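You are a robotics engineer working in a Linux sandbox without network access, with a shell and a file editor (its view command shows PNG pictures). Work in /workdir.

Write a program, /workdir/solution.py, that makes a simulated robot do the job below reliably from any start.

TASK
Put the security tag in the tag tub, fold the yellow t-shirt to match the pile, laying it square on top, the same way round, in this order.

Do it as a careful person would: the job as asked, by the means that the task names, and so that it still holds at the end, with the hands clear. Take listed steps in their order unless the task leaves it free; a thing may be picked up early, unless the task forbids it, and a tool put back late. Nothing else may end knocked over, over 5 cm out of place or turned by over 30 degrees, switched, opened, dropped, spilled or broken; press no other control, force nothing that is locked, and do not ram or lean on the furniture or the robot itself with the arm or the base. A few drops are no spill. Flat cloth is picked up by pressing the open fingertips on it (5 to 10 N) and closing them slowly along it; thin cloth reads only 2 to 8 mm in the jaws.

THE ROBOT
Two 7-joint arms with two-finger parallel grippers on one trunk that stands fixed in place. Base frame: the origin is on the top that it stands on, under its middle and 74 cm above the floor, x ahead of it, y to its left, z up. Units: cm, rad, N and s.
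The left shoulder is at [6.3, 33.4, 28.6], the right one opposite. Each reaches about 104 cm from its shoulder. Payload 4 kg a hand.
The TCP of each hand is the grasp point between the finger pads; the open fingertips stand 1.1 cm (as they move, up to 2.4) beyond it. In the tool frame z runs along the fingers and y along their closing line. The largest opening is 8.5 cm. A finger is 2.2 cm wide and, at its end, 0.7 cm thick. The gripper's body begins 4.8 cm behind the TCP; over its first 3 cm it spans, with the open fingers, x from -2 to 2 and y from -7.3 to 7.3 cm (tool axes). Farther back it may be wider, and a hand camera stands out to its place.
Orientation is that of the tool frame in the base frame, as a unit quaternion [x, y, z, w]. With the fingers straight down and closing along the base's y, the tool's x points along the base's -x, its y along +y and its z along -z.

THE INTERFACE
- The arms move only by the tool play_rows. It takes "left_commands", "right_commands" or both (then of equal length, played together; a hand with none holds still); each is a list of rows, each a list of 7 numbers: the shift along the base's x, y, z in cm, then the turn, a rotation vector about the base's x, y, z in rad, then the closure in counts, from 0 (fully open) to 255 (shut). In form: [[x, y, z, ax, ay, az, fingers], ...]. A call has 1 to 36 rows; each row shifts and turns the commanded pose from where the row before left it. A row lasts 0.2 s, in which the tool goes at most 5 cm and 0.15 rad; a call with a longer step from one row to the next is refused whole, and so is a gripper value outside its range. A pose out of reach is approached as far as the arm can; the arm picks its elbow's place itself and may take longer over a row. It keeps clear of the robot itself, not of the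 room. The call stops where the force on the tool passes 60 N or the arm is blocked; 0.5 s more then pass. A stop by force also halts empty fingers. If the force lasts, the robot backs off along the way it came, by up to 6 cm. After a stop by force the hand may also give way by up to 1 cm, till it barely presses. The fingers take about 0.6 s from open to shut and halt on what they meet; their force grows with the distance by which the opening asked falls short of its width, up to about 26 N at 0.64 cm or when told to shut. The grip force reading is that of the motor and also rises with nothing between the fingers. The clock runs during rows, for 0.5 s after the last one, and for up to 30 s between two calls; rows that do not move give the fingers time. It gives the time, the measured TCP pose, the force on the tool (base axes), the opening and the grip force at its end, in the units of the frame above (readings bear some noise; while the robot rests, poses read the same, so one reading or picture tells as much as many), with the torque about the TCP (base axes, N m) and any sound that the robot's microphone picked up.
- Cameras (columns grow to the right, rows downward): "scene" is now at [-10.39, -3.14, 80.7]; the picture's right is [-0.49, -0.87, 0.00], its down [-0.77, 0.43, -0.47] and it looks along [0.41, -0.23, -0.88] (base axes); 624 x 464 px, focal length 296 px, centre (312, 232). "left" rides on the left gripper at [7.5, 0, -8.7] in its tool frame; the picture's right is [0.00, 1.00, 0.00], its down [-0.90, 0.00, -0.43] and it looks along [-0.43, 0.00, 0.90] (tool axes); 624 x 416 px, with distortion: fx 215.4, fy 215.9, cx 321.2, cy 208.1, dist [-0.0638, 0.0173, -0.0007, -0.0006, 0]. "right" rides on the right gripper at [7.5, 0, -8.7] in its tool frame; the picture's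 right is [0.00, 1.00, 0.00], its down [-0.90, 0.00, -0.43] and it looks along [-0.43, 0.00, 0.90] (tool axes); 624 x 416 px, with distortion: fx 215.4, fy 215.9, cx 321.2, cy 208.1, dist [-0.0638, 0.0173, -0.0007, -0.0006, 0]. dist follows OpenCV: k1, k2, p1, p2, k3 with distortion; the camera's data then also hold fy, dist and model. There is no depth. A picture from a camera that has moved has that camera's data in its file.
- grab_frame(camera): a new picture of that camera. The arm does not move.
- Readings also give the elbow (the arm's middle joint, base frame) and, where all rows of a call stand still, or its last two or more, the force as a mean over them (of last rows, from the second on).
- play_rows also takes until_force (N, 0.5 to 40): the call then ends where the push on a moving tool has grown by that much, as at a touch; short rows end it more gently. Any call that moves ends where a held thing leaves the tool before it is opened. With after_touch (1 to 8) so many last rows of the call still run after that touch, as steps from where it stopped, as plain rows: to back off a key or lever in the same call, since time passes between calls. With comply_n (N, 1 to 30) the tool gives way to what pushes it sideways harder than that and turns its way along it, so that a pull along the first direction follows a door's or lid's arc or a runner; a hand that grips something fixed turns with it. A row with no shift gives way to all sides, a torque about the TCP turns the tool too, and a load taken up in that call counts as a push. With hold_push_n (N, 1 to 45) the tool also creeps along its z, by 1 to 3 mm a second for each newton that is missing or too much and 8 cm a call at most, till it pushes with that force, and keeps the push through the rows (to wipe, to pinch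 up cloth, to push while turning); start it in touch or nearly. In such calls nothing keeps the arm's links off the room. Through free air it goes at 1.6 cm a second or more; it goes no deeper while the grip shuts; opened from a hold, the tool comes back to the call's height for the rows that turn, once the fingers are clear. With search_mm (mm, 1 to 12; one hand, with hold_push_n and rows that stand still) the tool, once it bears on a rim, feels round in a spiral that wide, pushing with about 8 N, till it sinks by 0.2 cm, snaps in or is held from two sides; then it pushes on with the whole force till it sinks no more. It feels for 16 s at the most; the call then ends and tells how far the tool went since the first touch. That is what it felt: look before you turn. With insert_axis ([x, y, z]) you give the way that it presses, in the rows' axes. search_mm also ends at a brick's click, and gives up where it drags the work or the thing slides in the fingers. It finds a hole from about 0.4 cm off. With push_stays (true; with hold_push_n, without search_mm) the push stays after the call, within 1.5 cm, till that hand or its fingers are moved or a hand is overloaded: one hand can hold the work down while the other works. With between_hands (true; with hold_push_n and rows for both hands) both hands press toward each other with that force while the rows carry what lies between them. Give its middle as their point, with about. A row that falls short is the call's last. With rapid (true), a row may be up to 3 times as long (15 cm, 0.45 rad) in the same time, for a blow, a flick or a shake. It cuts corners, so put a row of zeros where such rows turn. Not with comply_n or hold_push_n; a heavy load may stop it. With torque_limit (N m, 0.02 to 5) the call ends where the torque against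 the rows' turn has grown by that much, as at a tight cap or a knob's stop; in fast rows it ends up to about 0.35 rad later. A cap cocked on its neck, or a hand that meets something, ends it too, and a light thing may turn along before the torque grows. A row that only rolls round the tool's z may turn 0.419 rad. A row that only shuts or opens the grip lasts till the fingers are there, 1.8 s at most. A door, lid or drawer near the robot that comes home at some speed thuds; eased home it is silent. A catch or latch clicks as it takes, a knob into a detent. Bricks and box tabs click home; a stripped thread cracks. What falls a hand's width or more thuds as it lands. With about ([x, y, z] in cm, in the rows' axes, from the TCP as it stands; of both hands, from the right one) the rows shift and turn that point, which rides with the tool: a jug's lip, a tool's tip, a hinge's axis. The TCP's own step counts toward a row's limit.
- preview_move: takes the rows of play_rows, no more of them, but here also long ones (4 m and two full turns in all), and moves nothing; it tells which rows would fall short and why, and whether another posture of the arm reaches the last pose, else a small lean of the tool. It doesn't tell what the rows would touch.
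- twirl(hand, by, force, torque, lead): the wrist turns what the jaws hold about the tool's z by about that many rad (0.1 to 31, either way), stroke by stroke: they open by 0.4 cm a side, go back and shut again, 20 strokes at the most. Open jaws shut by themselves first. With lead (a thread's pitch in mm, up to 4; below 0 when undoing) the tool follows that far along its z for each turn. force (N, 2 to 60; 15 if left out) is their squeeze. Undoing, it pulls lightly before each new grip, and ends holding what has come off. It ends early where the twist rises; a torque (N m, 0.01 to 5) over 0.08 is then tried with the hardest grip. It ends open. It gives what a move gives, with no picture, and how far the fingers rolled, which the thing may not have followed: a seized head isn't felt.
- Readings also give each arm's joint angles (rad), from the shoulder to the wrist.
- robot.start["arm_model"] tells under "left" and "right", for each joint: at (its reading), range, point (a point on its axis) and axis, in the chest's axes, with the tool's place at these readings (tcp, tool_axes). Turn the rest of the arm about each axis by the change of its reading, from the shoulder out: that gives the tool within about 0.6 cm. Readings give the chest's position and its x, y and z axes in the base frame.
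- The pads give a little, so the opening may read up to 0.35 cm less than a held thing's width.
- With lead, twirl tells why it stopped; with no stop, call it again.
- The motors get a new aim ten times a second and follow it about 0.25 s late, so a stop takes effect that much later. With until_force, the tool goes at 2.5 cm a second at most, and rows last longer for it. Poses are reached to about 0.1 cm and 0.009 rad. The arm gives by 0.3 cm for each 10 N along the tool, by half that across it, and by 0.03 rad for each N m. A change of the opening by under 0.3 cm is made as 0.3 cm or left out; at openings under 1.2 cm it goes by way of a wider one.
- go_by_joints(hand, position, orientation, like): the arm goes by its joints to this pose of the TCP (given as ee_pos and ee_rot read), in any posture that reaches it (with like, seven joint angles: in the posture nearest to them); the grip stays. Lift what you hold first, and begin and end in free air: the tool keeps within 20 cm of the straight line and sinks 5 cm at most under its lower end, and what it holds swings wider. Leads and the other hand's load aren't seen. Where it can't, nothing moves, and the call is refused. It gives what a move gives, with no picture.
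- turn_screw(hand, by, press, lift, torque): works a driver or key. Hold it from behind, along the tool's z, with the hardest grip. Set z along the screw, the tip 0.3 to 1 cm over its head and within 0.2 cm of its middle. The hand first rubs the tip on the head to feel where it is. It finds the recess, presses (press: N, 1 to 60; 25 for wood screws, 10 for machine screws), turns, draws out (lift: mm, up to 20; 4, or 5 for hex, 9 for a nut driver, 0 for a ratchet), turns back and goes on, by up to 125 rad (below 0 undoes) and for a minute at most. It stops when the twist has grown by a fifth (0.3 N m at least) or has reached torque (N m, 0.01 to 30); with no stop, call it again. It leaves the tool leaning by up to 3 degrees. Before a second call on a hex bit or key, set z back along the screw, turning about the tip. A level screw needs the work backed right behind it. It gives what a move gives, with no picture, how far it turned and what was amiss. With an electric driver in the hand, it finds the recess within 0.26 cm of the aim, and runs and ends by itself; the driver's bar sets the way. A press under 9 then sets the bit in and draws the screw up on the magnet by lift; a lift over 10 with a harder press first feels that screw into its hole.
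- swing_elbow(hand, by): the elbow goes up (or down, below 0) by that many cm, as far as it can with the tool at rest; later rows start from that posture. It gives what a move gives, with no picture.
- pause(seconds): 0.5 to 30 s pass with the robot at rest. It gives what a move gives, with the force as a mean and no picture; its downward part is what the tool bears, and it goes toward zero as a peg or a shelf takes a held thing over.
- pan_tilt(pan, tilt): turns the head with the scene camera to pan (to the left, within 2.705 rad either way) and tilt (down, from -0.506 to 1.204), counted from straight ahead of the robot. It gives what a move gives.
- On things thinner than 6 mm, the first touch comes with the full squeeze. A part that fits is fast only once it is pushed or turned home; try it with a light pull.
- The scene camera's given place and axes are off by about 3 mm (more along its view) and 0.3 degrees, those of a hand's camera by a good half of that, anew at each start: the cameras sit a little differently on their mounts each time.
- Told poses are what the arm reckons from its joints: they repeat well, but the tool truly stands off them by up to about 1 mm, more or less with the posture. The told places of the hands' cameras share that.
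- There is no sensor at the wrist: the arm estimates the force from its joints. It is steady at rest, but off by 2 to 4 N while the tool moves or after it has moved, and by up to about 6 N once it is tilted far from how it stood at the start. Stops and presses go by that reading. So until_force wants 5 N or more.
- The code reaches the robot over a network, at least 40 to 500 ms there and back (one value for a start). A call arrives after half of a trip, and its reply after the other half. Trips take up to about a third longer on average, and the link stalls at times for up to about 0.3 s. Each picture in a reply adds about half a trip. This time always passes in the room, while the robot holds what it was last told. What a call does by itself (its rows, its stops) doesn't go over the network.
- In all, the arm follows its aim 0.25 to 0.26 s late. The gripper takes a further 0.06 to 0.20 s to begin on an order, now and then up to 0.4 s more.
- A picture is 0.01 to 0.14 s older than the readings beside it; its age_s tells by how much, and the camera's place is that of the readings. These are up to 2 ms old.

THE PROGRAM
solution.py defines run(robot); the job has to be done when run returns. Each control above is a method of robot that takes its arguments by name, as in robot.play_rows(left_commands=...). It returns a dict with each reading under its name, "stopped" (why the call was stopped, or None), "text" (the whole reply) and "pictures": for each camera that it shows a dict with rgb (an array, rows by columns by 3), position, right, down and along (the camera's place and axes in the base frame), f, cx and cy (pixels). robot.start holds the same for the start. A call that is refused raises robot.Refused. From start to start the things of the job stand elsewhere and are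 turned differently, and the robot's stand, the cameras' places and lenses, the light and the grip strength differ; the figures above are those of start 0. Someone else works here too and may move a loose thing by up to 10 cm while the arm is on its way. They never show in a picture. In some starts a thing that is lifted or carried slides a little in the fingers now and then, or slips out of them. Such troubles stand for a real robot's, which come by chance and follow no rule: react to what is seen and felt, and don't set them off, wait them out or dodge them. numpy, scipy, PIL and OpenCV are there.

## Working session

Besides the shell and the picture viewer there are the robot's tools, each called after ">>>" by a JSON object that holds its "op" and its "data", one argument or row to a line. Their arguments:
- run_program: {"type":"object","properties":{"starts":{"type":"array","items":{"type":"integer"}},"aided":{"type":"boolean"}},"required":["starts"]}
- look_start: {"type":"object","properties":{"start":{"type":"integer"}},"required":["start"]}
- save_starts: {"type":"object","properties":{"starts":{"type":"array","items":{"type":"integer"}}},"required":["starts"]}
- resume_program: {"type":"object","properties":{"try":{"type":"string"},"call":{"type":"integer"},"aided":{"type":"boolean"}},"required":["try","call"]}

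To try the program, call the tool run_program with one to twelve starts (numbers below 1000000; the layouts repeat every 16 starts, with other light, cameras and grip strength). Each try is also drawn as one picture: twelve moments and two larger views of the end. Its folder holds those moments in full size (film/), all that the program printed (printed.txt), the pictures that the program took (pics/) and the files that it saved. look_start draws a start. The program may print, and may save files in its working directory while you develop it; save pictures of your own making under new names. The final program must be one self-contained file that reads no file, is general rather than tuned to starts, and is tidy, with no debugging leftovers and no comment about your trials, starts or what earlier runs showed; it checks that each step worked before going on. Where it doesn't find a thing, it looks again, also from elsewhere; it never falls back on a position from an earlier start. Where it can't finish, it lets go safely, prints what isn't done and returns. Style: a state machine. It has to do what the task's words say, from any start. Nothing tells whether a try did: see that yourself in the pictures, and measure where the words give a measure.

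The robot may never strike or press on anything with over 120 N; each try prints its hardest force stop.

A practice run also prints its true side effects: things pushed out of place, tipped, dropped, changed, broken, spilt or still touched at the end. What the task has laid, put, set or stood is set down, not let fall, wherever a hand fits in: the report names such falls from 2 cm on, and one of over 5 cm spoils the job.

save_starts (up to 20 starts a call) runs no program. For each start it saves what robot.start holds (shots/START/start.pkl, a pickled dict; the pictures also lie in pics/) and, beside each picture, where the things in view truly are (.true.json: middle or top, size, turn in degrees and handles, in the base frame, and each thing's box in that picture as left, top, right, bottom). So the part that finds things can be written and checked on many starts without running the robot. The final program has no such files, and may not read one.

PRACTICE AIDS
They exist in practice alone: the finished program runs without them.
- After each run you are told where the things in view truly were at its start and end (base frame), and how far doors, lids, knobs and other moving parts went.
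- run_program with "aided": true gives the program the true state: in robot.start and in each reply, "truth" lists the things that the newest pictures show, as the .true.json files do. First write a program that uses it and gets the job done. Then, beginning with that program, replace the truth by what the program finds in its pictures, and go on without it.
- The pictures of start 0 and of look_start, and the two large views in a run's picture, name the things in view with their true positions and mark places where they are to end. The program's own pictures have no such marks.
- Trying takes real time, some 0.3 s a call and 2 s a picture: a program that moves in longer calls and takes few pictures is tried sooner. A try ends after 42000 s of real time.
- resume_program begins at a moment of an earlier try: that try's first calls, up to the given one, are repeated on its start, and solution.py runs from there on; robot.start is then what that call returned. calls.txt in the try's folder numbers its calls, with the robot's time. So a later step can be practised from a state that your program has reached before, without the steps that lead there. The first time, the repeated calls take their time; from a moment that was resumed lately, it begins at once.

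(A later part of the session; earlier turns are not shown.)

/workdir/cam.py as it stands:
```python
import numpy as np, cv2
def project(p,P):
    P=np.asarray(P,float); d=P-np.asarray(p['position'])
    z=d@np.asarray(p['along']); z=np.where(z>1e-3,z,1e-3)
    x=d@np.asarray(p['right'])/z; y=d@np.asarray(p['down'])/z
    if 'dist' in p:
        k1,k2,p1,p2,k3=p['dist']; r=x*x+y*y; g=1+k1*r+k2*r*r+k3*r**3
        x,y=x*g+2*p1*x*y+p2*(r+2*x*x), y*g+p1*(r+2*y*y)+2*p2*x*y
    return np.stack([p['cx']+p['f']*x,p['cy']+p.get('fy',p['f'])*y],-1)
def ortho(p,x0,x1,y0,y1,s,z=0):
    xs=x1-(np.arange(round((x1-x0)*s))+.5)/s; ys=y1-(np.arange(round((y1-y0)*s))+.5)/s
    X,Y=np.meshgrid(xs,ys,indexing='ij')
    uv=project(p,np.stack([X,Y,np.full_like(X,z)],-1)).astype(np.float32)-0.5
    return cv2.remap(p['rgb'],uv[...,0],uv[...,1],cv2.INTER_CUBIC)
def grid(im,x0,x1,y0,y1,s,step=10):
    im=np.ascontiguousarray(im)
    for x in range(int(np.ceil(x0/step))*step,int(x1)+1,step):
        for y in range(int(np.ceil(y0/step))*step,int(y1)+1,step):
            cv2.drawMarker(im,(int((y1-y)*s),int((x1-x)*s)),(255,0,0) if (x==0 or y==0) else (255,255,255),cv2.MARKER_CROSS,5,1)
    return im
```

```bash
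cd /workdir; sed -n 380,746p src/c_job.py
```

```text
    def take_sleeve(self):
        """Pinches the cuff that sticks out of the heap or, on a new beginning, the end that is aimed at."""
        hand, mask = self.first, self.shirt(self.scene())
        within = mask & (CELLS[..., 0] < min(self.edge - 2, self.wall - 11))
        if not within.any():
            raise Trouble('the shirt is out of reach')
        ends = find_ends(within) if self.aim is None else []
        tip, inward = ends[0] if ends else farthest_end(within, self.aim or 0.0)
        spot = tip + 1.2 * unit(inward)
        self.turn = wrap(self.trailing() + 85 - inward)
        wanted = 195 + wrap(2 * (inward + 15 + self.turn - 195)) / 2 - self.turn
        posts = [(self.tub.centre, 7.0, TUB_SHAPE[1]), (self.pile.centre, 10.0, PILE_TOP)]
        plans = [plan_grip(hand, (*spot, 0.5), [wanted + slack], posts) for slack in range(-90, 91, 15)]
        _, yaw, lean = min(plans, key=lambda plan: plan[0] + abs(plan[1] - wanted) * 0.6
                           + excess(abs(plan[1] - wanted) - 45))
        if self.pinch({hand: (spot, yaw, lean)}):
            return 'trail'
        self.let_go({hand: -unit(inward)})
        self.park(hand)
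        return 'take_sleeve'

    def trailing(self):
        """The heading from the hand that holds the shirt toward the other one."""
        return -90.0 * SIDE[self.first]

    def trail(self):
        """Lets the shirt hang from one hand and draws it along the lane, toward that hand's side."""
        hand, start = self.first, self.arms.tip(self.first)
        hang, *path = (self.in_lane(hand, 30.0, out, z)
                       for out, z in ((-13, 49.5), (-13, 44), (-5, 39.5), (5, 33.5), (17, 22.5)))
        self.arms.go(hand, To(start + (excess(18 - start[0]) / 2 + 2, 0, excess(22 - start[2]))),
                     To(hang, yaw=self.arms.yaw(hand) + self.turn, lean=(0, 0)), To(), least=[5, 7, 5])
        self.check_hang(hand)
        self.arms.go(hand, *map(To, path), step=3.5)
        return 'take_other_sleeve'

    def take_other_sleeve(self):
        """Pinches the far end of the trailed shirt, unless it hangs in a bundle or the wrong way round."""
        other, held = OTHER[self.first], self.arms.tip(self.first)[:2]
        mask = find_shirt(self.scene(), self.pile)
        tip, inward = (held, 0.0) if mask is None else farthest_end(mask, self.trailing())
        self.tail = norm(tip - held)
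        if self.mirrored or self.tail < 22.5:
            return 'change_ends'
        spot = tip + 1.2 * unit(inward)
        if self.pinch({other: (spot, easier_yaw(other, (*spot, 0), inward), (0, 0))}):
            self.turn = wrap(self.trailing() + 180 - inward)
            return 'spread'
        self.let_go({other: -unit(inward)})
        self.park(other)
        return 'take_other_sleeve'

    def spread(self):
        """Stretches the shirt between its cuffs and lays it down, hem first."""
        first, second = self.first, OTHER[self.first]
        hang, landing = self.laying(33.5, 20.0, {first: 0.0, second: 6.5})
        paths = {}
        for hand, z, out, turn in ((first, 31, 17, -90.0), (second, 20, 14, self.turn)):
            middle = middle_yaw(hand, hang[hand], np.zeros(2))
            yaw = middle + np.clip(wrap(self.arms.yaw(hand) + turn - middle), -100, 100)
            paths[hand] = [To(self.in_lane(hand, 31, out, z), lean=(0, 0)), To(hang[hand], yaw=yaw), To()]
        self.arms.move(paths, step=4, least=[1, 1, 3])
        self.openings = 0
        return self.lay_out(landing)

    def laying(self, height, half, lifts):
        """Where the hands hang up a shirt of that height, and their paths that lay it down toward the robot."""
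        ahead = min(self.edge - 2.0, 41.0)
        points = ((-1.5, height, 1, 1), (-0.5, height - 6, 1, 1), (4.5, height - 10.5, 1, 1), (13, height - 15, 1, 1),
                  (19, height - 20.5, 0.85, 0.8), (21, height / 2 - 10, 0.35, 0.4), (21.5, 1.5, 0, 0))
        places = {hand: [(ahead - back, self.lane_y + SIDE[hand] * (half - (1 - wide) * excess(half - 14)),
                          z + share * lifts[hand]) for back, z, wide, share in points] for hand in HANDS}
        return ({hand: places[hand][0] for hand in HANDS},
                {hand: [To(place, lean=(0, 0)) for place in places[hand][1:]] for hand in HANDS})

    def lay_out(self, landing):
        self.check_hang()
        self.arms.move(landing, step=3.5)
        self.let_go({hand: 0.5 * SIDE[hand] * ACROSS for hand in HANDS})
        self.park()
        self.doubled = False
        return 'take_corners'

    def take_corners(self):
        """Pinches the front corners, which are the hem's if the shirt lies flat; of a doubled shirt, the cuffs."""
        mask = self.shirt(self.scene())
        ways = {hand: SIDE[hand] * (90.0 if self.doubled else 38.7) for hand in HANDS}
        corners = {hand: corner_of(mask, way) for hand, way in ways.items()}
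        span = corners['left'] - corners['right']
        flat = not self.doubled and lies_flat(mask, corners)
        if not flat and (self.openings >= 2 or area(mask) < 500 or span[1] < 18):
            return self.start_over()
        along = span / norm(span)
        outward = np.array([along[1], -along[0]]) * (not self.doubled)
        self.half = norm(span) / 2 - 1.3
        grips = {hand: (corners[hand] - 1.4 * SIDE[hand] * along - 0.8 * outward,
                        heading(SIDE[hand] * along) if norm(span) > 26 else 180.0, (0, 0)) for hand in HANDS}
        if self.pinch(grips):
            return 'lay_flat' if flat else 'open_out'
        self.let_go({hand: outward for hand in HANDS})
        self.part_hands()
        return 'take_corners'

    def lay_flat(self):
        """Hangs the shirt by its hem, lays it down collar first and face down, and puts the hem back on the collar."""
        way = -self.collar
        leans = (0, -12, -22, -22) if way > 0 else (-16, 12, 22, 0)

        def both(*points):
            return self.abreast(self.fold_y, self.half,
                                *((self.land_x - way * down, z, lean) for down, z, lean in points))

        behind = way * (self.land_x - self.arms.tip('left')[0] + 12)
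        self.arms.move(both((behind - way, 12, 0), (behind + way, 32, leans[0] / 2), (behind / 2, 44, leans[0]),
                            (-3, 44, leans[0]), (-3, 44, leans[0])), step=4, least=[1, 1, 1, 1, 3])
        self.check_hang()
        self.arms.move(both((0, 42, leans[0]), (2, 40.5, leans[0]), (22, 20.5, leans[1]), (24, 17, leans[2])), step=1.8)
        view = self.scene()
        mask = self.shirt(view)
        if area(view.print_on(mask) & (np.abs(CELLS[..., 1] - self.fold_y) < 9)) > 12:
            self.mirrored = True
            raise Trouble('the shirt lies face up')
        end = way * self.land_x - Outline(mask, way).collar + self.HEM_DOWN[self.collar]
        self.arms.move(both(*((24 + share * (end - 24), z, leans[2] + share * (leans[3] - leans[2]))
                              for share, z in ((0.4, 13.5), (0.8, 7), (1, 2)))), step=2.4)
        self.let_go({hand: np.zeros(2) for hand in HANDS})
        self.park()
        return 'take_waist'

    # -------- folding

    def take_waist(self):
        """Pinches both ends of the fold at the waist."""
        outline = Outline(self.shirt(self.scene()), -self.collar)
        if not outline.doubled(18.0, 26.0) and self.may_redo():
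            return self.unfold('the hem does not lie on the collar')
        grips = {}
        for hand in HANDS:
            down = outline.bottom(12.5 * SIDE[hand]) - 0.6
            out = outline.side(SIDE[hand], down - 2.5, down)
            grips[hand] = (outline.spot(SIDE[hand] * (out - 1.4), down), 180 - 90 * SIDE[hand], (0, 0))
        self.half = norm(grips['left'][0] - grips['right'][0]) / 2 + 0.1
        if self.pinch(grips, opening=4.5):
            return 'lay_halved'
        self.let_go({hand: SIDE[hand] * ACROSS for hand in HANDS})
        self.park()
        return 'take_waist'

    def lay_halved(self):
        """Hangs the shirt by its waist and lays it down doubled, chest up, with its collar as the pile's."""
        waist = min(self.wall - 32.6, 26.0) if self.collar > 0 else min(self.edge - 0.7, 42.0)
        rest, final = (0, 8) if self.collar > 0 else (-24, -18)

        def both(*points):
            return self.abreast(self.fold_y, self.half, *points)

        start, x = self.arms.tip('left')[0] - 2 * self.collar, waist + 24.0 * self.collar
        self.arms.move(both((start, 8, rest / 2), ((start + x) / 2 - self.collar, 21, rest), (x, 27.5, rest),
                            (x, 27.5, rest)), step=4, least=[1, 1, 2, 3])
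        self.check_hang()
        self.arms.move(both(*((waist + up * self.collar, z, rest + share * (final - rest)) for up, z, share in
                              ((23, 22, 0), (20, 19, 0), (9, 9, 0.6), (4, 4, 1), (1.5, 1.8, 1)))), step=2.2, most=9)
        self.let_go({hand: np.zeros(2) for hand in HANDS})
        self.park()
        return 'check_halved'

    def check_halved(self):
        """Makes sure that the shirt lies straight, as long as the pile and with its print in the middle."""
        view = self.scene()
        mask = self.shirt(view)
        outline, mark = Outline(mask, self.collar), view.print_on(mask)
        print_place = outline.spot(outline.waist()[1], 15.3)
        neat = outline.doubled(20.6, 24.8) and area(mark) > 22 and norm(CELLS[mark].mean(0) - print_place) < 2.4
        if not neat and self.may_redo():
            return self.unfold('the shirt is not neatly halved')
        return 'fetch_pile'

    def take_side(self):
        """Pinches the halved shirt at both ends of the line along which its side is to be folded."""
        outline = Outline(self.shirt(self.scene()), self.collar)
        length, middle, _ = outline.waist()
        away = -SIDE[self.near]
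        shoulder = outline.top(middle + away * 13.5)
        downs = np.clip(shoulder, 2.6, 4.3) + 1.6, outline.bottom(middle + away * self.FOLD[1]) - 1.9
        middles = middle + 0.75 * outline.neck(middle), middle
        print(f'halved: length {length:.1f} middle {middle:.1f} tail {shoulder:.1f} neck {middles[0] - middle:.1f}')
        grips = {}
        for hand, end, splay in zip((self.near, self.far), (0, 1)[::-int(self.collar)], self.SPLAY):
            self.holds[hand] = length / 2 - downs[end], end
            grips[hand] = outline.spot(middles[end] + away * self.FOLD[end], downs[end]), 180.0, (splay, 0)
        if self.pinch(grips, opening=self.SIDE_OPENING):
            return 'lay_on_pile'
        self.let_go({hand: np.zeros(2) for hand in HANDS})
        self.part_hands()
        return 'take_side'

    def part_hands(self):
        """Parks hands that stand close together, one after the other."""
        self.arms.move({self.near: [To(by=(-2, 0, 7), exact=True)], self.far: [To(by=(1, 0, 7), exact=True)]})
        self.park(self.far)
        self.park(self.near)

    def side_paths(self, hand):
        """A side pinch's ways up over the pile, outward across it, and back and down."""
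        (along, end), role = self.holds[hand], int(hand == self.far)
        askew = wrap(2 * self.pile.yaw) / 2
        collar, outward = unit(self.pile.yaw), unit(askew + 90 * SIDE[self.near])
        middle = self.pile.centre + self.SHIFT[self.collar] * collar
        swing, finish = self.SWING[end], self.FINISH[end] + self.LAG[role]

        def over(*points):
            return [np.array([*(middle + 1.01 * along * collar + out * outward), PILE_TOP + z]) for out, z in points]

        above, *landing = over((-7.5, 32.5), (-6.5, 30.3), (-2.5, 24.7), (swing - 2, 17.5), (swing, 15.0))
        rolling = over(*((swing - share * (swing + finish), z)
                         for share, z in ((0.3, 11.8), (0.6, 8.0), (0.85, 4.4), (1, 2.2))))
        start, level = self.arms.tip(hand)[:2], self.arms.lean(hand)
        lean = reachable_lean(hand, landing + rolling, self.SIDE_LEAN[role] * outward)
        way = middle - 7.5 * outward + (self.collar * along, 0) - start
        rise = [To(start + share * way, z=z, lean=level + (lean - level) * tilt ** (1 if role else 3))
                for share, z, tilt in ((0.06, 8, 0.1), (0.2, 20, 0.45), (0.55, 35, 0.85))]
        rise += [To(above, yaw=180 + askew, lean=lean), To()]
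        return rise, [To(tip) for tip in landing], [To(tip) for tip in rolling]

    def lay_on_pile(self):
        """Hangs the shirt by its side, lays the other side on the pile and rolls the chest over it."""
        rise, landing, rolling = (dict(zip(HANDS, paths)) for paths in zip(*map(self.side_paths, HANDS)))
        self.arms.move(rise, step=3.6, least=[1, 1, 1, 5, 4], most=12)
        self.check_hang()
        self.arms.move(landing, step=2.4)
        self.arms.move(rolling, step=2.3)
        self.let_go({hand: 0.3 * np.sign(along) * unit(self.pile.yaw) for hand, (along, _) in self.holds.items()})
        self.part_hands()
        return 'inspect'

    def inspect(self):
        """Measures the folded shirt from above."""
        view = self.look_at(self.near, self.pile.centre, distance=52)
        seen = find_topped_pile(view, self.pile)
        self.topping = Box(seen.centre - self.pile.centre, wrap(seen.yaw - self.pile.yaw), seen.misfit)
        fault = fault_of_fold(View(view.picture, PILE_TOP + 2.0), self.pile)
        self.shirt_done = fault is None
        if fault:
            print(f'the fold is not neat: {fault}')
        return 'take_off' if fault and self.may_redo() else 'return_pile'

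    # -------- beginning again

    def may_redo(self):
        return self.tries['lay_flat'] <= self.REDOS

    def unfold(self, reason):
        """Has a doubled shirt taken by its cuffs, so that it falls open."""
        print(reason)
        self.doubled, self.openings = True, 0
        return 'take_corners'

    def start_over(self):
        """Has the shirt taken by its foremost end."""
        self.aim, self.mirrored, self.doubled = 0.0, False, False
        return 'take_sleeve'

    def open_out(self):
        """Lifts the shirt by two corners, pulls them apart till it is taut and lays it down again."""
        self.openings += 1
        height, level = 35.0 if self.doubled else 41.0, dict.fromkeys(HANDS, 0.0)
        narrow, wide = (self.laying(height, half, level)[0] for half in (self.half, 23.0))
        self.arms.move({hand: [To(by=(0, 0, 12)), To(narrow[hand], yaw=180 - 90 * SIDE[hand] * (self.half > 11.7),
                                                     lean=(0, 0))] for hand in HANDS}, step=4)
        self.arms.move({hand: [To(wide[hand])] for hand in HANDS}, step=1.0, until_force=6)
        half = (self.arms.tip('left') - self.arms.tip('right'))[1] / 2 - 0.7
        return self.lay_out(self.laying(height, half, level)[1])

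    def change_ends(self):
        """Lays the trailed shirt down, to go on from its far end."""
        hand = self.first
        self.arms.go(hand, To(self.in_lane(hand, 30, min(self.tail - 3, 17), 21)), To(self.in_lane(hand, 30, 18, 2)),
                     step=3.5)
        self.let_go({hand: SIDE[hand] * ACROSS})
        self.park(hand)
        self.aim = self.trailing()
        self.first, self.mirrored = hand if self.mirrored else OTHER[hand], False
        return 'take_sleeve'

    def take_off(self):
        """Pinches the shirt on the pile, on the side by which it was laid."""
        hand, (forward, inward) = self.near, self.pile_axes()
        if self.pinch({hand: (self.pile.centre + 5.0 * inward, 180 + heading(forward), (0, 0))}, level=PILE_TOP + 0.2):
            self.first, self.mirrored, self.topping, self.turn = hand, True, None, 0.0
            return 'trail'
        self.let_go({hand: np.zeros(2)})
        return 'inspect'

    def put_back(self):
        """Sets the shirt down where it was pinched a moment ago."""
        self.arms.move({hand: [To(self.pinched[hand] + (0, 0, 1.5))] for hand in HANDS}, step=2.0)
        self.let_go({hand: np.zeros(2) for hand in HANDS})
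        self.part_hands()
        return self.resume

    def regather(self):
        """Goes on from the hand that still holds the shirt, or from where it lies."""
        keeper = self.keep_one()
        if keeper:
            self.first, self.turn = keeper, 0.0
            return 'trail'
        return 'take_off' if find_shirt(self.scene(), self.pile) is None else self.start_over()

    def keep_one(self):
        """Empties and parks the hands, but for one that holds something. Tells which that is."""
        keeper = next((hand for hand in (self.first, OTHER[self.first]) if self.holding(hand)), None)
        self.arms.move({hand: [To(opening=4.0, exact=True), To(z=max(self.arms.tip(hand)[2], 15), exact=True)]
                        for hand in HANDS if hand != keeper}, least=[4, 2])
        for hand in sorted(HANDS, key=lambda hand: -self.arms.tip(hand)[0]):
            if hand == keeper:
                self.arms.go(hand, To(z=max(self.arms.tip(hand)[2], 25)),
                             To((34, self.lane_y + 12 * SIDE[hand], 42), lean=(0, 0)), most=12)
            else:
                self.park(hand)
        return keeper

    def put_down(self):
        """Sets down what a hand still holds, and parks the hands."""
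        hand = self.keep_one()
        if hand:
            self.arms.travel({hand: To((30, self.lane_y) if self.tag_done else self.tag.centre, z=15)})
            self.arms.go(hand, To(z=0.8), step=1.0, until_force=7)
            self.arms.go(hand, To(opening=7.0, exact=True), To(z=15), least=[4, 1])
            self.park(hand)

    def recover(self, state):
        """Names the state with which to go on after a trouble."""
        full = any(map(self.holding, HANDS))
        if state == 'place_tag' and full:
            return state
        self.resume = self.CARRYING.get(state)
        if self.resume and self.pinched and all(norm(self.arms.tip(h) - self.pinched[h]) < 13 for h in HANDS):
            return 'put_back'
        if state == 'lay_on_pile':
            self.first, self.mirrored = self.far, not self.holding(self.far)
        if self.tag_done and (full or state in self.CARRYING):
            return 'regather'
        with suppress(Trouble, self.robot.Refused):
            self.put_down()
        return state if self.tag_done else 'survey'

    # -------- ending

    def give_up(self, state):
        print(f'{state}: no success in {self.TRIES} tries')
        with suppress(Trouble, self.robot.Refused):
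            self.put_down()
        return {'finish': None, 'return_pile': 'finish'}.get(state, 'return_pile')

    def finish(self):
        self.park()

    def report(self):
        if not self.tag_done:
            print('Not done: the tag is not in the tub.')
        if not self.shirt_done:
            print('Not done: the shirt does not lie neatly folded on the pile.')


def run(robot):
    Job(robot).run()
```

```bash
cd /workdir; cat flow.sh; cat stage.py; cat hangv.py; cat dev/spy.py; cat dev/d2.py | cut -c1-200 | head -80; ./flow.sh 024
```

```text
#!/bin/bash
for d in $(ls -d runs/$1_*); do echo "--- ${d#*start} $(grep -v "^#\|^      \|^PARAMS" $d/log.txt | sed 's/^== //' | cut -c1-110 | tr '\n' ';' | sed 's/survey;take_tag;place_tag;check_tag;plan_lane;//; s/take_sleeve;trail;take_other_sleeve;spread/[STO]/g; s/trail;take_other_sleeve;spread/[TO]/g; s/take_corners/C/g; s/[a-z_]*: forced slip;//g; s/FORCED FAIL;forced/FF/g; s/lay_halved;check_halved/halve/g; s/halved: length[^;]*;//g' | cut -c1-${2:-700})"; done
# usage: stage.py run state nth [cols size half z] [starts...] : ortho crops centred on the shirt, collar up
import sys,pickle,glob,numpy as np,cv2
from cam import *
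def tile(f,size,half,z,centre=None):
    p=pickle.load(open(f,'rb')); T=[t for t in (p.get('truth') or []) if 'own_corners' in t]
    p=dict(p); p['position']=np.array(p['position'])+[*p.get('shift',(0,0)),0]
    c=centre if centre is not None else np.array(T[0]['centre'][:2]) if T else np.array([28,0.])
    s=size/2/half; x0,x1,y0,y1=c[0]-half,c[0]+half,c[1]-half,c[1]+half
    im=cv2.resize(ortho(p,x0,x1,y0,y1,s,z),(size,size))[:,:,::-1].copy()
    for k in range(int(np.ceil(x0/5)),int(x1/5)+1):
        for l in range(int(np.ceil(y0/5)),int(y1/5)+1): cv2.circle(im,(int((y1-l*5)*s),int((x1-k*5)*s)),1,(255,255,255),-1)
    for t in T:
        for i,q in enumerate(t['own_corners']+[t['neck']]):
            q=(int((y1-q[1])*s),int((x1-q[0])*s)); cv2.circle(im,q,2,(255,0,0),-1); cv2.putText(im,str(i),q,0,.45,(255,0,0),1)
    cv2.putText(im,f.split('/')[-2][4:]+' '+f.split('/')[-1][:-4],(4,14),0,0.45,(0,0,255),1)
    return im
def sheet(ims,cols):
    while len(ims)%cols: ims.append(ims[0]*0)
    cv2.imwrite('/workdir/v/m.png',np.vstack([np.hstack(ims[i:i+cols]) for i in range(0,len(ims),cols)]))
if __name__=='__main__':
    run,spec=sys.argv[1],sys.argv[2].split(','); cols,size,half,z=map(float,sys.argv[3:7])
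    dirs=[f'runs/{run}_start{s}' for s in sys.argv[7:]] or sorted(glob.glob(f'runs/{run}_*'),key=lambda d:int(d.split('start')[1]))
    ims=[]
    for d in dirs:
        for sp in spec:
            st,n=sp.split(':'); fs=sorted(glob.glob(f'{d}/p*_{st}.pkl'))
            try: f=fs[int(n)]
            except IndexError: ims.append(np.zeros((int(size),int(size),3),np.uint8)); continue
            c=None
            if st in ('inspect','return_pile'): c=pickle.load(open(f,'rb'))['pile'][0]
            ims.append(tile(f,int(size),half,z,c))
    sheet(ims,int(cols))
# usage: hangv.py run spec cols size half starts : perspective crops round the shirt
import sys,pickle,glob,numpy as np,cv2
from cam import *
from stage import sheet
def tile(f,size,half):
    p=pickle.load(open(f,'rb')); T=[t for t in (p.get('truth') or []) if 'own_corners' in t]
    P=np.array(T[0]['centre'],float) if T else np.array([*p['pile'][0],7.])
    c=project(p,P); r=half*p['f']/np.linalg.norm(P-p['position'])
    M=np.array([[size/2/r,0,size/2-c[0]*size/2/r],[0,size/2/r,size/2-c[1]*size/2/r]])
    im=cv2.warpAffine(p['rgb'][:,:,::-1],M,(size,size),flags=cv2.INTER_CUBIC)
    for t in T:
        for i,q in enumerate(t['own_corners']+[t['neck']]):
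            q=project(p,q)-.5; q=tuple(int(x) for x in M@[*q,1]); cv2.circle(im,q,2,(255,0,0),-1); cv2.putText(im,str(i),q,0,.45,(255,0,0),1)
    cv2.putText(im,f.split('/')[-2][4:]+' '+f.split('/')[-1][:-4],(4,14),0,0.45,(0,0,255),1); return im
if __name__=='__main__':
    run,spec=sys.argv[1],sys.argv[2].split(','); cols,size,half=map(float,sys.argv[3:6])
    dirs=[f'runs/{run}_start{s}' for s in sys.argv[6:]] or sorted(glob.glob(f'runs/{run}_*'),key=lambda d:int(d.split('start')[1]))
    ims=[]
    for d in dirs:
        for sp in spec:
            st,n=sp.split(':'); fs=sorted(glob.glob(f'{d}/p*_{st}.pkl'))
            try: ims.append(tile(fs[int(n)],int(size),half))
            except IndexError: ims.append(np.zeros((int(size),int(size),3),np.uint8))
    sheet(ims,int(cols))


# ======================= development only =======================
import time as _time, builtins as _b
def print(*a, **k):
    with open('log.txt', 'a') as f: _b.print(*a, **k, file=f)
class Spy:
    def __init__(s, robot):
        s.r = robot; s.start = robot.start; s.Refused = robot.Refused; s.n = 0; s.seen = {}; s.truth = {}; s.job = None; s.state = ''
        s.show(robot.start)
    def show(s, rep):
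        boxes = []
        for th in rep.get('truth') or []:
            if 'own_corners' in th:
                txt = f"hem {th['own_corners'][:2]} slv {th['own_corners'][2:]} neck {th['neck']} top {th['top_z']} open {th['lies_open']}"; key = 'shirt'; s.truth['shirt'] = th
            elif 'folded' in th['name']: boxes.append(th); continue
            elif 'centre' in th and 'tag' in th['name']: txt = f"{th['centre']} {th['yaw']} tilt {th.get('tilt')}"; key = th['name']
            else: continue
            if s.seen.get(key) != txt: print('     ', key, txt)
            s.seen[key] = txt
        if boxes:
            boxes.sort(key=lambda t: -t['centre'][2]); txt = ' '.join(f"{t['centre'][:2]}{t['yaw']+90:.0f}" for t in boxes); s.truth['pile'] = boxes
            if s.seen.get('pile') != txt: print('      pile', txt)
            s.seen['pile'] = txt
    def __getattr__(s, name):
        f = getattr(s.r, name)
        def call(**kw):
            t = _time.time(); s.n += 1
            try: rep = f(**kw)
            except s.Refused as e:
                print(f'#{s.n} REFUSED {name} {e}'); raise
            txt = []
            for h in HANDS:
                rows = kw.get(h+'_commands')
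                if rows or kw.get('hand') == h:
                    yaw, lean = yaw_and_lean(Rotation.from_quat(rep[h+'_ee_rot'])); p = np.array(rep[h+'_ee_pos'])+TIP*finger_axis(lean)
                    err = ''
                    if rows:
                        e = norm(np.array(s.last[h+'_ee_pos'])+np.array(rows)[:, :3].sum(0)-rep[h+'_ee_pos']); err = f' n{len(rows)}'+(f' ERR{e:.1f}' if e > 0.7 else '')
                    txt.append(f"{h[0]} {np.round(p,1).tolist()} {yaw%360:.0f} {np.round(lean).astype(int).tolist()} F{norm(rep[h+'_force']):.0f} w{rep[h+'_grip_width']} q{np.round(rep[h+'_joint angles'],1).tolist()}{err}".replace(', ', ','))
            print(f"#{s.n} t={rep.get('t')} real={_time.time()-t:.0f}", name if name != 'play_rows' else '', kw.get('camera', ''), *txt)
            if rep.get('stopped') or 'ERR' in ''.join(txt): print('      TEXT', str(rep.get('stopped')), ' | '.join(l for l in str(rep.get('text')).split('\n') if not l.startswith(('left_', 'right_', 't:', 'chest', 'head')))[:300])
            s.last = {**s.last, **rep}; s.show(rep)
            if name == 'grab_frame':
                import pickle
                p = rep['pictures'][kw['camera']]; tag = f"p{s.n:03d}_{s.state}"
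                pickle.dump({**p, 'truth': rep.get('truth'), 'shift': np.mean(s.job.scene_shifts, 0) if s.job.scene_shifts and kw['camera'] == 'scene' else np.zeros(2), 'pile': s.job.pile and (s.job.pile.centre.copy(), s.job.pile.yaw), 'tips': {h: s.job.arms.tip(h) for h in HANDS}}, open(tag+'.pkl', 'wb'))
            return rep
        return call
STATES = [n for n, f in vars(Job).items() if callable(f) and f.__code__.co_argcount == 1 and n not in ('run', 'report', 'trailing', 'holding', 'park', 'look_at_pile', 'put_down', 'part_hands', 'pile_axes', 'may_redo', 'keep_one', 'start_over', 'check_hang')]
def spied(robot, cls, **params):
    spy = Spy(robot); spy.last = dict(robot.start); job = cls(spy); spy.job = job
    for k, v in params.items(): setattr(job, k, v)
    print('PARAMS', params)
    for n in STATES:
        def wrapped(f=getattr(job, n), n=n):
            spy.state = n; print('==', n); return f()
        setattr(job, n, wrapped)
    try: job.run()
    except Stop: print('STOPPED')
    except Exception:
        import traceback; print('CRASH', traceback.format_exc())
    return job
class Stop(BaseException): pass
class Dev(Job):
    REDOS = 5; PLAN = (); HOURS = 2.7; WATCH = 1
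    def __init__(s, robot):
        Job.__init__(s, robot); move = s.arms.move; s.moves = Counter(); s.done = 0; s.t0 = _time.time()
        def spied_move(paths, **k):
            st = robot.state; key = st, s.tries[st]; s.moves[key] += 1; due = s.PLAN[s.done] if s.done < len(s.PLAN) else ()
            if _time.time() - s.t0 > s.HOURS * 3600 and st in ('trail', 'open_out', 'lay_flat'): raise Stop()
            low = due[:2] == (st, 0) and s.moves[key] == 1
            move({h: [To(by=(0, 0, 7), exact=True)] for h in paths}, step=3) if low else move(paths, **k)
            if s.WATCH and st == 'lay_on_pile' and s.moves[key] in (2,): s.scene()
            if low or due[:2] == (st, s.moves[key]):
                hands = [getattr(s, h, h) for h in due[2:]]; s.done += 1; s.SLIPPED = hands; print('FORCED SLIP', *hands)
                move({hand: [To(opening=4, exact=True), To(exact=True), To(opening=0, exact=True)] for hand in hands}, least=[3, 3, 3])
                raise Trouble('forced slip')
        s.arms.move = spied_move
    def due(s, what):
        if s.done < len(s.PLAN) and s.PLAN[s.done] == what: s.done += 1; print('FORCED FAIL'); return True
    def take_waist(s):
        return s.unfold('forced') if s.due('waist') else Job.take_waist(s)
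    def check_halved(s):
        r = Job.check_halved(s)
        return s.unfold('forced') if r == 'fetch_pile' and s.due('halved') else r
    def inspect(s):
        r = Job.inspect(s); s.park(s.near); s.scene()
        if s.due('inspect'): return 'take_off'
        return 'return_pile' if getattr(s, 'NO_REDO', 0) else r
def variant(robot, table):
    f = robot.start['pictures']['scene']['f']
    return table[min(table, key=lambda k: abs(k-f))]
TABLE = {240.3: {'PLAN': (('trail', 1, 'first'), ('lay_flat', 1, 'left'))}, 266.1: {'PLAN': (('spread', 1, 'right'), 'waist', 'halved')}, 322.4: {'PLAN': (('trail', 1, 'first'), ('lay_halved', 0, 'rig
def run(robot): spied(robot, Dev, **variant(robot, TABLE))
--- 336 take_sleeve;trail;FORCED SLIP left;regather;take_sleeve;trail;take_other_sleeve;change_ends;take_sleeve;trail;take_other_sleeve;change_ends;take_sleeve;trail;take_other_sleeve;change_ends;take_sleeve;trail;take_other_sleeve;change_ends;[STO];C;take_sleeve;trail;take_other_sleeve;change_ends;[STO];C;take_sleeve;trail;take_other_sleeve;change_ends;[STO];C;open_out;open_out: stopped in row 4 (right hand): the force on the tool changed by as much as was asked; the commanded ;regather;[TO];C;open_out;STOPPED;
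--- 337 take_sleeve;trail;take_other_sleeve;change_ends;take_sleeve;take_sleeve: the shirt is not to be seen;take_sleeve;take_sleeve: the shirt is not to be seen;take_sleeve;take_sleeve: the shirt is not to be seen;take_sleeve;take_sleeve: the shirt is not to be seen;take_sleeve;take_sleeve: the shirt is not to be seen;take_sleeve;take_sleeve: the shirt is not to be seen;take_sleeve;take_sleeve: the shirt is not to be seen;take_sleeve;take_sleeve: the shirt is not to be seen;take_sleeve;take_sleeve: the shirt is not to be seen;take_sleeve;take_sleeve: the shirt is not to be seen;take_sleeve;take_sleeve: the shirt is not to be seen;take_sleeve;take_sleeve: the shirt is not to be seen;take_sleeve;take
--- 338 survey;take_tag;take_sleeve;trail;FORCED SLIP right;regather;take_sleeve;take_sleeve;take_sleeve;take_sleeve;take_sleeve;take_sleeve;take_sleeve;take_sleeve;take_sleeve;take_sleeve;take_sleeve;take_sleeve;take_sleeve;take_sleeve;take_sleeve;take_sleeve;take_sleeve;take_sleeve;take_sleeve;take_sleeve: no success in 20 tries;return_pile;finish;Not done: the shirt does not lie neatly folded on the pile.;
--- 339 [STO];C;lay_flat;FORCED SLIP right;regather;going by the joints, since a hand stopped 43.1 cm short;[TO];C;[STO];C;[STO];C;[STO];C;open_out;open_out: stopped in row 3 (right hand): the force on the tool changed by as much as was asked; the commanded ;regather;[TO];C;[STO];C;take_sleeve;trail;take_other_sleeve;change_ends;[STO];C;lay_flat;STOPPED;
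--- 340 [STO];C;lay_flat;FORCED SLIP left right;regather;going by the joints, since a hand stopped 40.4 cm short;[STO];C;open_out;open_out: stopped in row 2 (left hand): the force on the tool changed by as much as was asked; the commanded p;regather;[TO];C;lay_flat;take_waist;halve;FF;C;open_out;C;lay_flat;take_waist;the hem does not lie on the collar;C;open_out;open_out: stopped in row 5 (left hand): the force on the tool changed by as much as was asked; the commanded p;regather;trail;take_other_sleeve;change_ends;[STO];C;take_sleeve;trail;take_other_sleeve;change_ends;take_sleeve;trail;STOPPED;
--- 342 take_sleeve;trail;take_other_sleeve;change_ends;[STO];FORCED SLIP left;regather;[TO];C;[STO];C;lay_flat;take_waist;lay_halved;FORCED SLIP right;regather;[TO];C;open_out;open_out: stopped in row 2 (right hand): the force on the tool changed by as much as was asked; the commanded ;regather;[TO];C;open_out;C;open_out;open_out: stopped in row 2 (right hand): the force on the tool changed by as much as was asked; the commanded ;regather;[TO];C;lay_flat;take_waist;halve;fetch_pile;take_side;lay_on_pile;inspect;return_pile;finish;
--- 343 [STO];C;lay_flat;FORCED SLIP left;put_back;C;lay_flat;FORCED SLIP right;regather;[TO];C;open_out;open_out: stopped in row 2 (right hand): the force on the tool changed by as much as was asked; the commanded ;regather;[TO];C;lay_flat;take_waist;the hem does not lie on the collar;C;open_out;open_out: stopped in row 3 (left hand): the force on the tool changed by as much as was asked; the commanded p;regather;[TO];C;take_sleeve;trail;take_other_sleeve;change_ends;take_sleeve;trail;take_other_sleeve;change_ends;take_sleeve;trail;take_other_sleeve;change_ends;[STO];C;take_sleeve;trail;STOPPED;
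--- 344 take_sleeve;trail;FORCED SLIP left;regather;take_sleeve;trail;going on from where the hands are, since the controller broke the call off; the robot may have moved;take_other_sleeve;change_ends;[STO];C;[STO];C;open_out;open_out: stopped in row 2 (right hand): the force on the tool changed by as much as was asked; the commanded ;regather;going by the joints, since stopped in row 7 (right hand): the held thing left the tool; the commanded pose is ;trail;trail: the shirt slipped;regather;take_off;CRASH Traceback (most recent call last):;  File "solution.py", line 1497, in spied;    try: job.run();  File "solution.py", line 748, in run;    state = getattr(self, state)();  File "solution.py", line
--- 345 [STO];C;lay_flat;take_waist;FF;C;open_out;C;take_sleeve;trail;take_other_sleeve;change_ends;[STO];C;lay_flat;take_waist;halve;fetch_pile;take_side;lay_on_pile;FORCED SLIP left;regather;trail;take_other_sleeve;change_ends;take_sleeve;trail;take_other_sleeve;change_ends;take_sleeve;trail;take_other_sleeve;change_ends;[STO];C;lay_flat;take_waist;halve;fetch_pile;take_side;lay_on_pile;inspect;return_pile;finish;
--- 346 take_sleeve;trail;take_other_sleeve;change_ends;[STO];C;[STO];C;lay_flat;take_waist;halve;FF;C;open_out;C;lay_flat;take_waist;halve;fetch_pile;take_side;lay_on_pile;FORCED SLIP left;regather;trail;take_other_sleeve;change_ends;take_sleeve;trail;take_other_sleeve;change_ends;[STO];C;take_sleeve;trail;STOPPED;
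--- 347 [STO];FORCED SLIP left right;regather;take_sleeve;trail;take_other_sleeve;change_ends;take_sleeve;trail;take_other_sleeve;change_ends;[STO];C;[STO];C;open_out;open_out: stopped in row 2 (left hand): the force on the tool changed by as much as was asked; the commanded p;regather;[TO];C;take_sleeve;trail;take_other_sleeve;change_ends;take_sleeve;trail;take_other_sleeve;change_ends;[STO];C;lay_flat;FORCED SLIP left;regather;[TO];C;open_out;open_out: stopped in row 2 (left hand): the force on the tool changed by as much as was asked; the commanded p;regather;trail;STOPPED;
--- 351 [STO];C;lay_flat;take_waist;halve;the shirt is not neatly halved;C;open_out;open_out: stopped in row 4 (left hand): the force on the tool changed by as much as was asked; the commanded p;regather;[TO];C;lay_flat;take_waist;halve;the shirt is not neatly halved;C;open_out;C;lay_flat;take_waist;halve;fetch_pile;take_side;lay_on_pile;inspect;FORCED FAIL;take_off;trail;take_other_sleeve;change_ends;take_sleeve;trail;take_other_sleeve;change_ends;take_sleeve;trail;STOPPED;
```

```bash
cd /workdir; python hangv.py 024 take_sleeve:0,take_other_sleeve:0 6 300 40 337 342 346 339 340 343 345 347 351; cp v/m.png v/m1.png; for s in 337 342 346 339 343 351; do echo $s; awk '/^== trail/{c++} c==1' runs/024_start$s/log.txt | head -14 | cut -c1-200; done
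```

```text
337
== trail
#22 t=58.4 real=400   l [30.0,-12.7,49.5] 190 [6,-10] F1 w0.28 q[1.2,0.4,0.1,0.6,-0.1,1.9,-1.2] n20
      shirt hem [[28.8, -11.1, 9.3], [27.7, -9.9, 26.0]] slv [[31.1, -11.5, 48.8], [40.1, -16.1, 9.6]] neck [29.1, -9.4, 28.9] top 52.5 open 0.11
#23 t=61.9 real=269   l [30.0,17.3,22.6] 190 [0,0] F1 w0.28 q[0.9,0.0,0.3,2.0,-0.0,1.1,-0.7] n14
      shirt hem [[29.5, -3.4, 0.3], [30.1, 13.2, 0.4]] slv [[31.0, 18.4, 21.7], [40.9, -4.6, -5.1]] neck [31.1, 16.3, 1.6] top 25.5 open 0.24
      pile [9.9, 51.8]165
== take_other_sleeve
#24 t=None real=16 grab_frame scene
      shirt hem [[29.5, -3.4, 0.2], [30.1, 13.2, 0.4]] slv [[31.0, 18.5, 21.7], [40.9, -4.6, -5.1]] neck [31.1, 16.3, 1.6] top 25.5 open 0.24
== change_ends
#25 t=64.4 real=177   l [30.0,18.3,2.0] 190 [0,0] F3 w0.28 q[0.7,0.5,0.2,2.4,-0.3,0.3,-0.4] n7
      shirt hem [[29.6, -3.4, 0.2], [30.4, 12.5, 0.1]] slv [[31.3, 19.7, 1.9], [40.5, -4.0, -5.8]] neck [31.3, 16.4, 0.1] top 6.6 open 0.27
      pile [9.9, 51.8]165 [9.8, 53.0]166 [9.2, 52.4]163
#26 t=66.7 real=158   l [30.0,20.6,11.1] 190 [0,0] F1 w2.81 q[0.8,0.2,0.3,2.3,-0.1,0.6,-0.5] n7
342
== trail
#22 t=57.8 real=293   l [29.6,-3.0,48.8] 160 [-1,0] F2 w0.39 q[0.8,0.4,-0.3,0.7,0.1,2.1,-0.7] n19 ERR0.9
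      TEXT None left hand out of reach, approached as far as the arm can: row 14 (row 14: joint 6 at its end (1 is at the shoulder); short by 0.8 cm and 0.017 rad) | left joints allow a turn about the
      shirt hem [[25.9, -1.8, 7.9], [28.1, -4.9, 24.4]] slv [[31.2, -4.5, 48.5], [37.8, -8.8, 8.2]] neck [29.6, 1.4, 28.1] top 51.4 open 0.11
#23 t=62.0 real=311   l [30.0,26.4,22.6] 160 [0,0] F2 w0.39 q[0.3,-0.1,0.0,2.1,-0.0,1.1,0.1] n14
      shirt hem [[23.4, 4.7, 0.4], [29.3, 17.2, 1.1]] slv [[31.6, 24.7, 22.4], [40.3, 4.9, -3.6]] neck [31.7, 26.9, 1.5] top 25.1 open 0.24
      pile [17.2, 52.0]178 [16.9, 52.7]180 [16.3, 52.3]177
== take_other_sleeve
#24 t=None real=12 grab_frame scene
      shirt hem [[23.4, 4.7, 0.4], [29.3, 17.2, 1.1]] slv [[31.6, 24.7, 22.4], [40.3, 4.9, -3.6]] neck [31.8, 27.0, 1.5] top 25.1 open 0.24
== change_ends
#25 t=64.3 real=163   l [29.9,27.5,2.0] 160 [-2,0] F2 w0.39 q[0.2,0.5,0.0,2.5,-0.0,0.2,0.2] n7
      shirt hem [[23.4, 4.7, 0.6], [29.1, 17.4, 1.6]] slv [[31.2, 25.9, 2.9], [40.4, 4.5, -3.7]] neck [32.2, 27.3, 0.1] top 5.7 open 0.28
#26 t=66.4 real=141   l [30.2,29.9,11.1] 160 [-1,0] F2 w2.92 q[0.1,0.2,0.0,2.4,-0.0,0.6,0.2] n7
346
== trail
#29 t=71.5 real=346   l [30.1,-15.1,49.4] 190 [8,-12] F3 w0.32 q[1.3,0.4,0.4,0.6,-0.2,1.8,-1.2] n18
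      shirt hem [[34.4, -13.3, 10.5], [27.2, -11.3, 29.2]] slv [[32.4, -14.1, 49.8], [41.5, -13.1, 11.0]] neck [30.6, -7.5, 31.3] top 52.7 open 0.11
#30 t=75.9 real=327   l [30.0,14.8,22.4] 190 [0,0] F3 w0.32 q[1.1,0.0,0.4,2.0,-0.0,1.1,-0.8] n14
      shirt hem [[34.2, -6.4, 0.2], [30.8, 15.4, 0.2]] slv [[32.5, 15.8, 22.6], [39.4, -6.4, 0.1]] neck [33.4, 18.1, 3.1] top 25.8 open 0.26
== take_other_sleeve
#31 t=None real=26 grab_frame scene
      shirt hem [[34.2, -6.4, 0.2], [30.8, 15.4, 0.2]] slv [[32.5, 15.8, 22.6], [39.4, -6.4, 0.1]] neck [33.5, 18.1, 3.1] top 25.8 open 0.26
== change_ends
#32 t=78.8 real=196   l [30.0,15.9,2.0] 190 [0,0] F3 w0.32 q[0.8,0.5,0.3,2.4,-0.4,0.3,-0.4] n7
      shirt hem [[34.1, -6.4, 0.2], [30.9, 14.1, 0.1]] slv [[32.5, 16.8, 2.3], [39.4, -6.4, 0.1]] neck [34.9, 19.2, 0.1] top 7.4 open 0.29
#33 t=81.0 real=154   l [30.0,18.2,11.1] 190 [0,0] F2 w2.92 q[0.9,0.2,0.5,2.3,-0.2,0.6,-0.5] n7
      shirt hem [[34.0, -6.5, 0.2], [31.0, 13.3, 0.1]] slv [[32.7, 18.0, 2.8], [39.4, -6.4, 0.1]] neck [34.9, 19.0, 0.1] top 7.6 open 0.3
#34 t=85.3 real=71   l [40.0,57.9,27.9] 195 [0,0] F2 w2.92 q[-0.1,0.3,0.8,1.6,-0.2,1.3,0.6] n17
339
== trail
#22 t=58.4 real=262   r [30.0,5.2,49.4] 190 [0,2] F3 w0.2 q[1.0,0.4,0.0,0.6,-0.0,2.1,-0.8] n17
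      shirt hem [[23.4, 2.2, 7.9], [32.3, -0.2, 25.0]] slv [[32.0, 4.3, 45.4], [29.2, 13.6, 7.8]] neck [23.8, 3.2, 27.3] top 52.5 open 0.12
#23 t=61.8 real=205   r [30.0,-24.8,22.4] 190 [0,1] F4 w0.2 q[0.6,-0.1,0.3,2.1,0.0,1.1,-0.2] n14
      shirt hem [[20.3, 0.6, 0.6], [24.4, -21.9, 0.2]] slv [[30.8, -25.2, 17.9], [33.1, 4.0, 0.7]] neck [20.8, -17.5, 2.6] top 25.5 open 0.29
== take_other_sleeve
#24 t=None real=11 grab_frame scene
      shirt hem [[20.3, 0.6, 0.6], [24.4, -21.9, 0.2]] slv [[31.0, -25.0, 18.0], [33.1, 4.0, 0.7]] neck [20.9, -17.5, 2.6] top 25.5 open 0.28
#25 t=66.5 real=264   l [32.8,2.5,15.1] 77 [0,0] F2 w4.93 q[0.8,0.4,-0.1,1.8,0.1,0.9,0.9] n16
      shirt hem [[20.3, 0.6, 0.6], [24.4, -21.9, 0.2]] slv [[30.9, -25.1, 18.0], [33.1, 4.0, 0.7]] neck [20.9, -17.5, 2.6] top 25.5 open 0.28
#26 t=69.8 real=186   l [32.9,2.5,0.2] 77 [0,0] F3 w0.41 q[0.8,0.7,-0.1,2.0,0.1,0.5,0.9] n13
      shirt hem [[20.3, 0.6, 0.6], [24.4, -21.9, 0.2]] slv [[30.9, -25.1, 18.0], [33.0, 3.4, 2.2]] neck [20.9, -17.1, 2.8] top 25.5 open 0.27
== spread
#27 t=74.4 real=257   l [42.5,12.3,40.1] 90 [0,0] F3 w0.41 q[0.5,0.3,0.0,1.2,-0.0,1.7,1.1] n20 r [42.6,-27.8,33.5] 100 [0,0] F1 w0.2 q[0.5,0.1,0.4,1.6,-0.1,1.5,-1.5] n20
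343
== trail
#22 t=54.6 real=247   l [29.7,-3.5,48.9] 161 [0,0] F2 w0.32 q[1.0,0.4,-0.0,0.7,0.0,2.1,-0.7] n18 ERR0.8
      TEXT None left hand out of reach, approached as far as the arm can: row 13 (row 13: joint 6 at its end (1 is at the shoulder); short by 0.6 cm and 0.017 rad) | left joints allow a turn about the
      shirt hem [[29.2, 1.6, 7.3], [26.3, -2.1, 24.2]] slv [[28.7, -5.3, 47.2], [34.7, -13.1, 7.6]] neck [33.4, 1.3, 27.4] top 51.5 open 0.12
#23 t=58.0 real=243   l [30.0,26.5,22.5] 161 [0,0] F1 w0.32 q[0.5,-0.1,0.3,2.1,0.0,1.1,0.0] n14
      shirt hem [[27.4, 4.5, 0.2], [26.9, 19.8, 0.2]] slv [[28.8, 25.0, 20.9], [35.4, -4.5, 0.5]] neck [36.1, 20.3, 1.5] top 25.0 open 0.25
== take_other_sleeve
#24 t=None real=6 grab_frame scene
      shirt hem [[27.4, 4.5, 0.2], [26.9, 19.8, 0.2]] slv [[28.8, 25.0, 20.9], [35.4, -4.4, 0.5]] neck [36.1, 20.3, 1.5] top 25.1 open 0.25
#25 t=62.5 real=281   r [33.9,-3.2,15.2] 279 [0,0] F1 w4.92 q[0.2,0.6,-0.9,1.8,0.5,1.0,0.4] n16
#26 t=65.7 real=207   r [33.9,-3.2,0.2] 278 [0,0] F3 w0.4 q[0.4,0.8,-0.6,2.0,0.8,0.6,0.2] n13
      shirt hem [[27.4, 4.3, 0.2], [26.9, 19.8, 0.2]] slv [[28.8, 25.0, 20.9], [34.1, -4.5, 1.0]] neck [36.2, 20.3, 1.5] top 25.1 open 0.23
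== spread
#27 t=70.2 real=364   l [42.6,29.4,33.6] 74 [0,0] F1 w0.28 q[0.5,0.1,0.5,1.6,-0.1,1.5,1.8] n20 r [42.5,-10.6,40.2] 270 [0,0] F2 w0.4 q[-0.0,0.4,-1.0,1.1,0.3,1.8,0.7] n20
351
== trail
#22 t=52.5 real=254   l [29.8,-2.7,49.1] 191 [0,0] F4 w0.24 q[1.0,0.4,-0.0,0.7,-0.0,2.1,-1.2] n17
      shirt hem [[29.0, 3.0, 7.8], [27.8, -1.1, 24.5]] slv [[29.9, -1.2, 48.3], [32.2, -10.2, 8.2]] neck [32.7, 2.2, 28.2] top 52.4 open 0.11
#23 t=56.1 real=239   l [30.0,27.3,22.4] 191 [0,0] F3 w0.24 q[0.5,-0.1,0.3,2.1,0.0,1.1,-0.5] n14
      shirt hem [[27.7, 6.9, 0.1], [29.0, 22.0, 0.2]] slv [[30.6, 29.2, 21.2], [35.5, -1.7, 0.5]] neck [36.2, 22.8, 2.0] top 25.7 open 0.25
== take_other_sleeve
#24 t=None real=15 grab_frame scene
      shirt hem [[27.7, 6.9, 0.1], [29.0, 22.0, 0.2]] slv [[30.6, 29.1, 21.3], [35.5, -1.7, 0.5]] neck [35.9, 22.9, 2.0] top 25.8 open 0.25
#25 t=61.0 real=312   r [33.3,-0.8,15.0] 279 [0,0] F1 w4.92 q[0.4,0.5,-0.6,1.8,0.3,1.0,0.5] n16
      shirt hem [[27.7, 6.9, 0.1], [29.0, 22.0, 0.2]] slv [[30.6, 29.1, 21.3], [35.5, -1.7, 0.5]] neck [36.0, 22.9, 2.0] top 25.8 open 0.25
#26 t=64.8 real=237   r [33.4,-0.9,0.2] 279 [0,0] F3 w0.4 q[0.6,0.7,-0.4,1.9,0.5,0.6,0.4] n13
      shirt hem [[27.8, 6.9, 0.1], [29.0, 22.0, 0.2]] slv [[30.6, 29.1, 21.3], [33.7, -2.2, 0.1]] neck [36.6, 22.7, 2.2] top 25.8 open 0.24
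== spread
#27 t=69.6 real=276   l [42.6,30.2,33.5] 101 [0,0] F3 w0.24 q[0.5,0.1,0.5,1.6,-0.1,1.5,1.4] n20 r [42.5,-9.9,40.1] 270 [0,0] F1 w0.4 q[0.2,0.3,-0.6,1.1,0.2,1.7,0.9] n20
```

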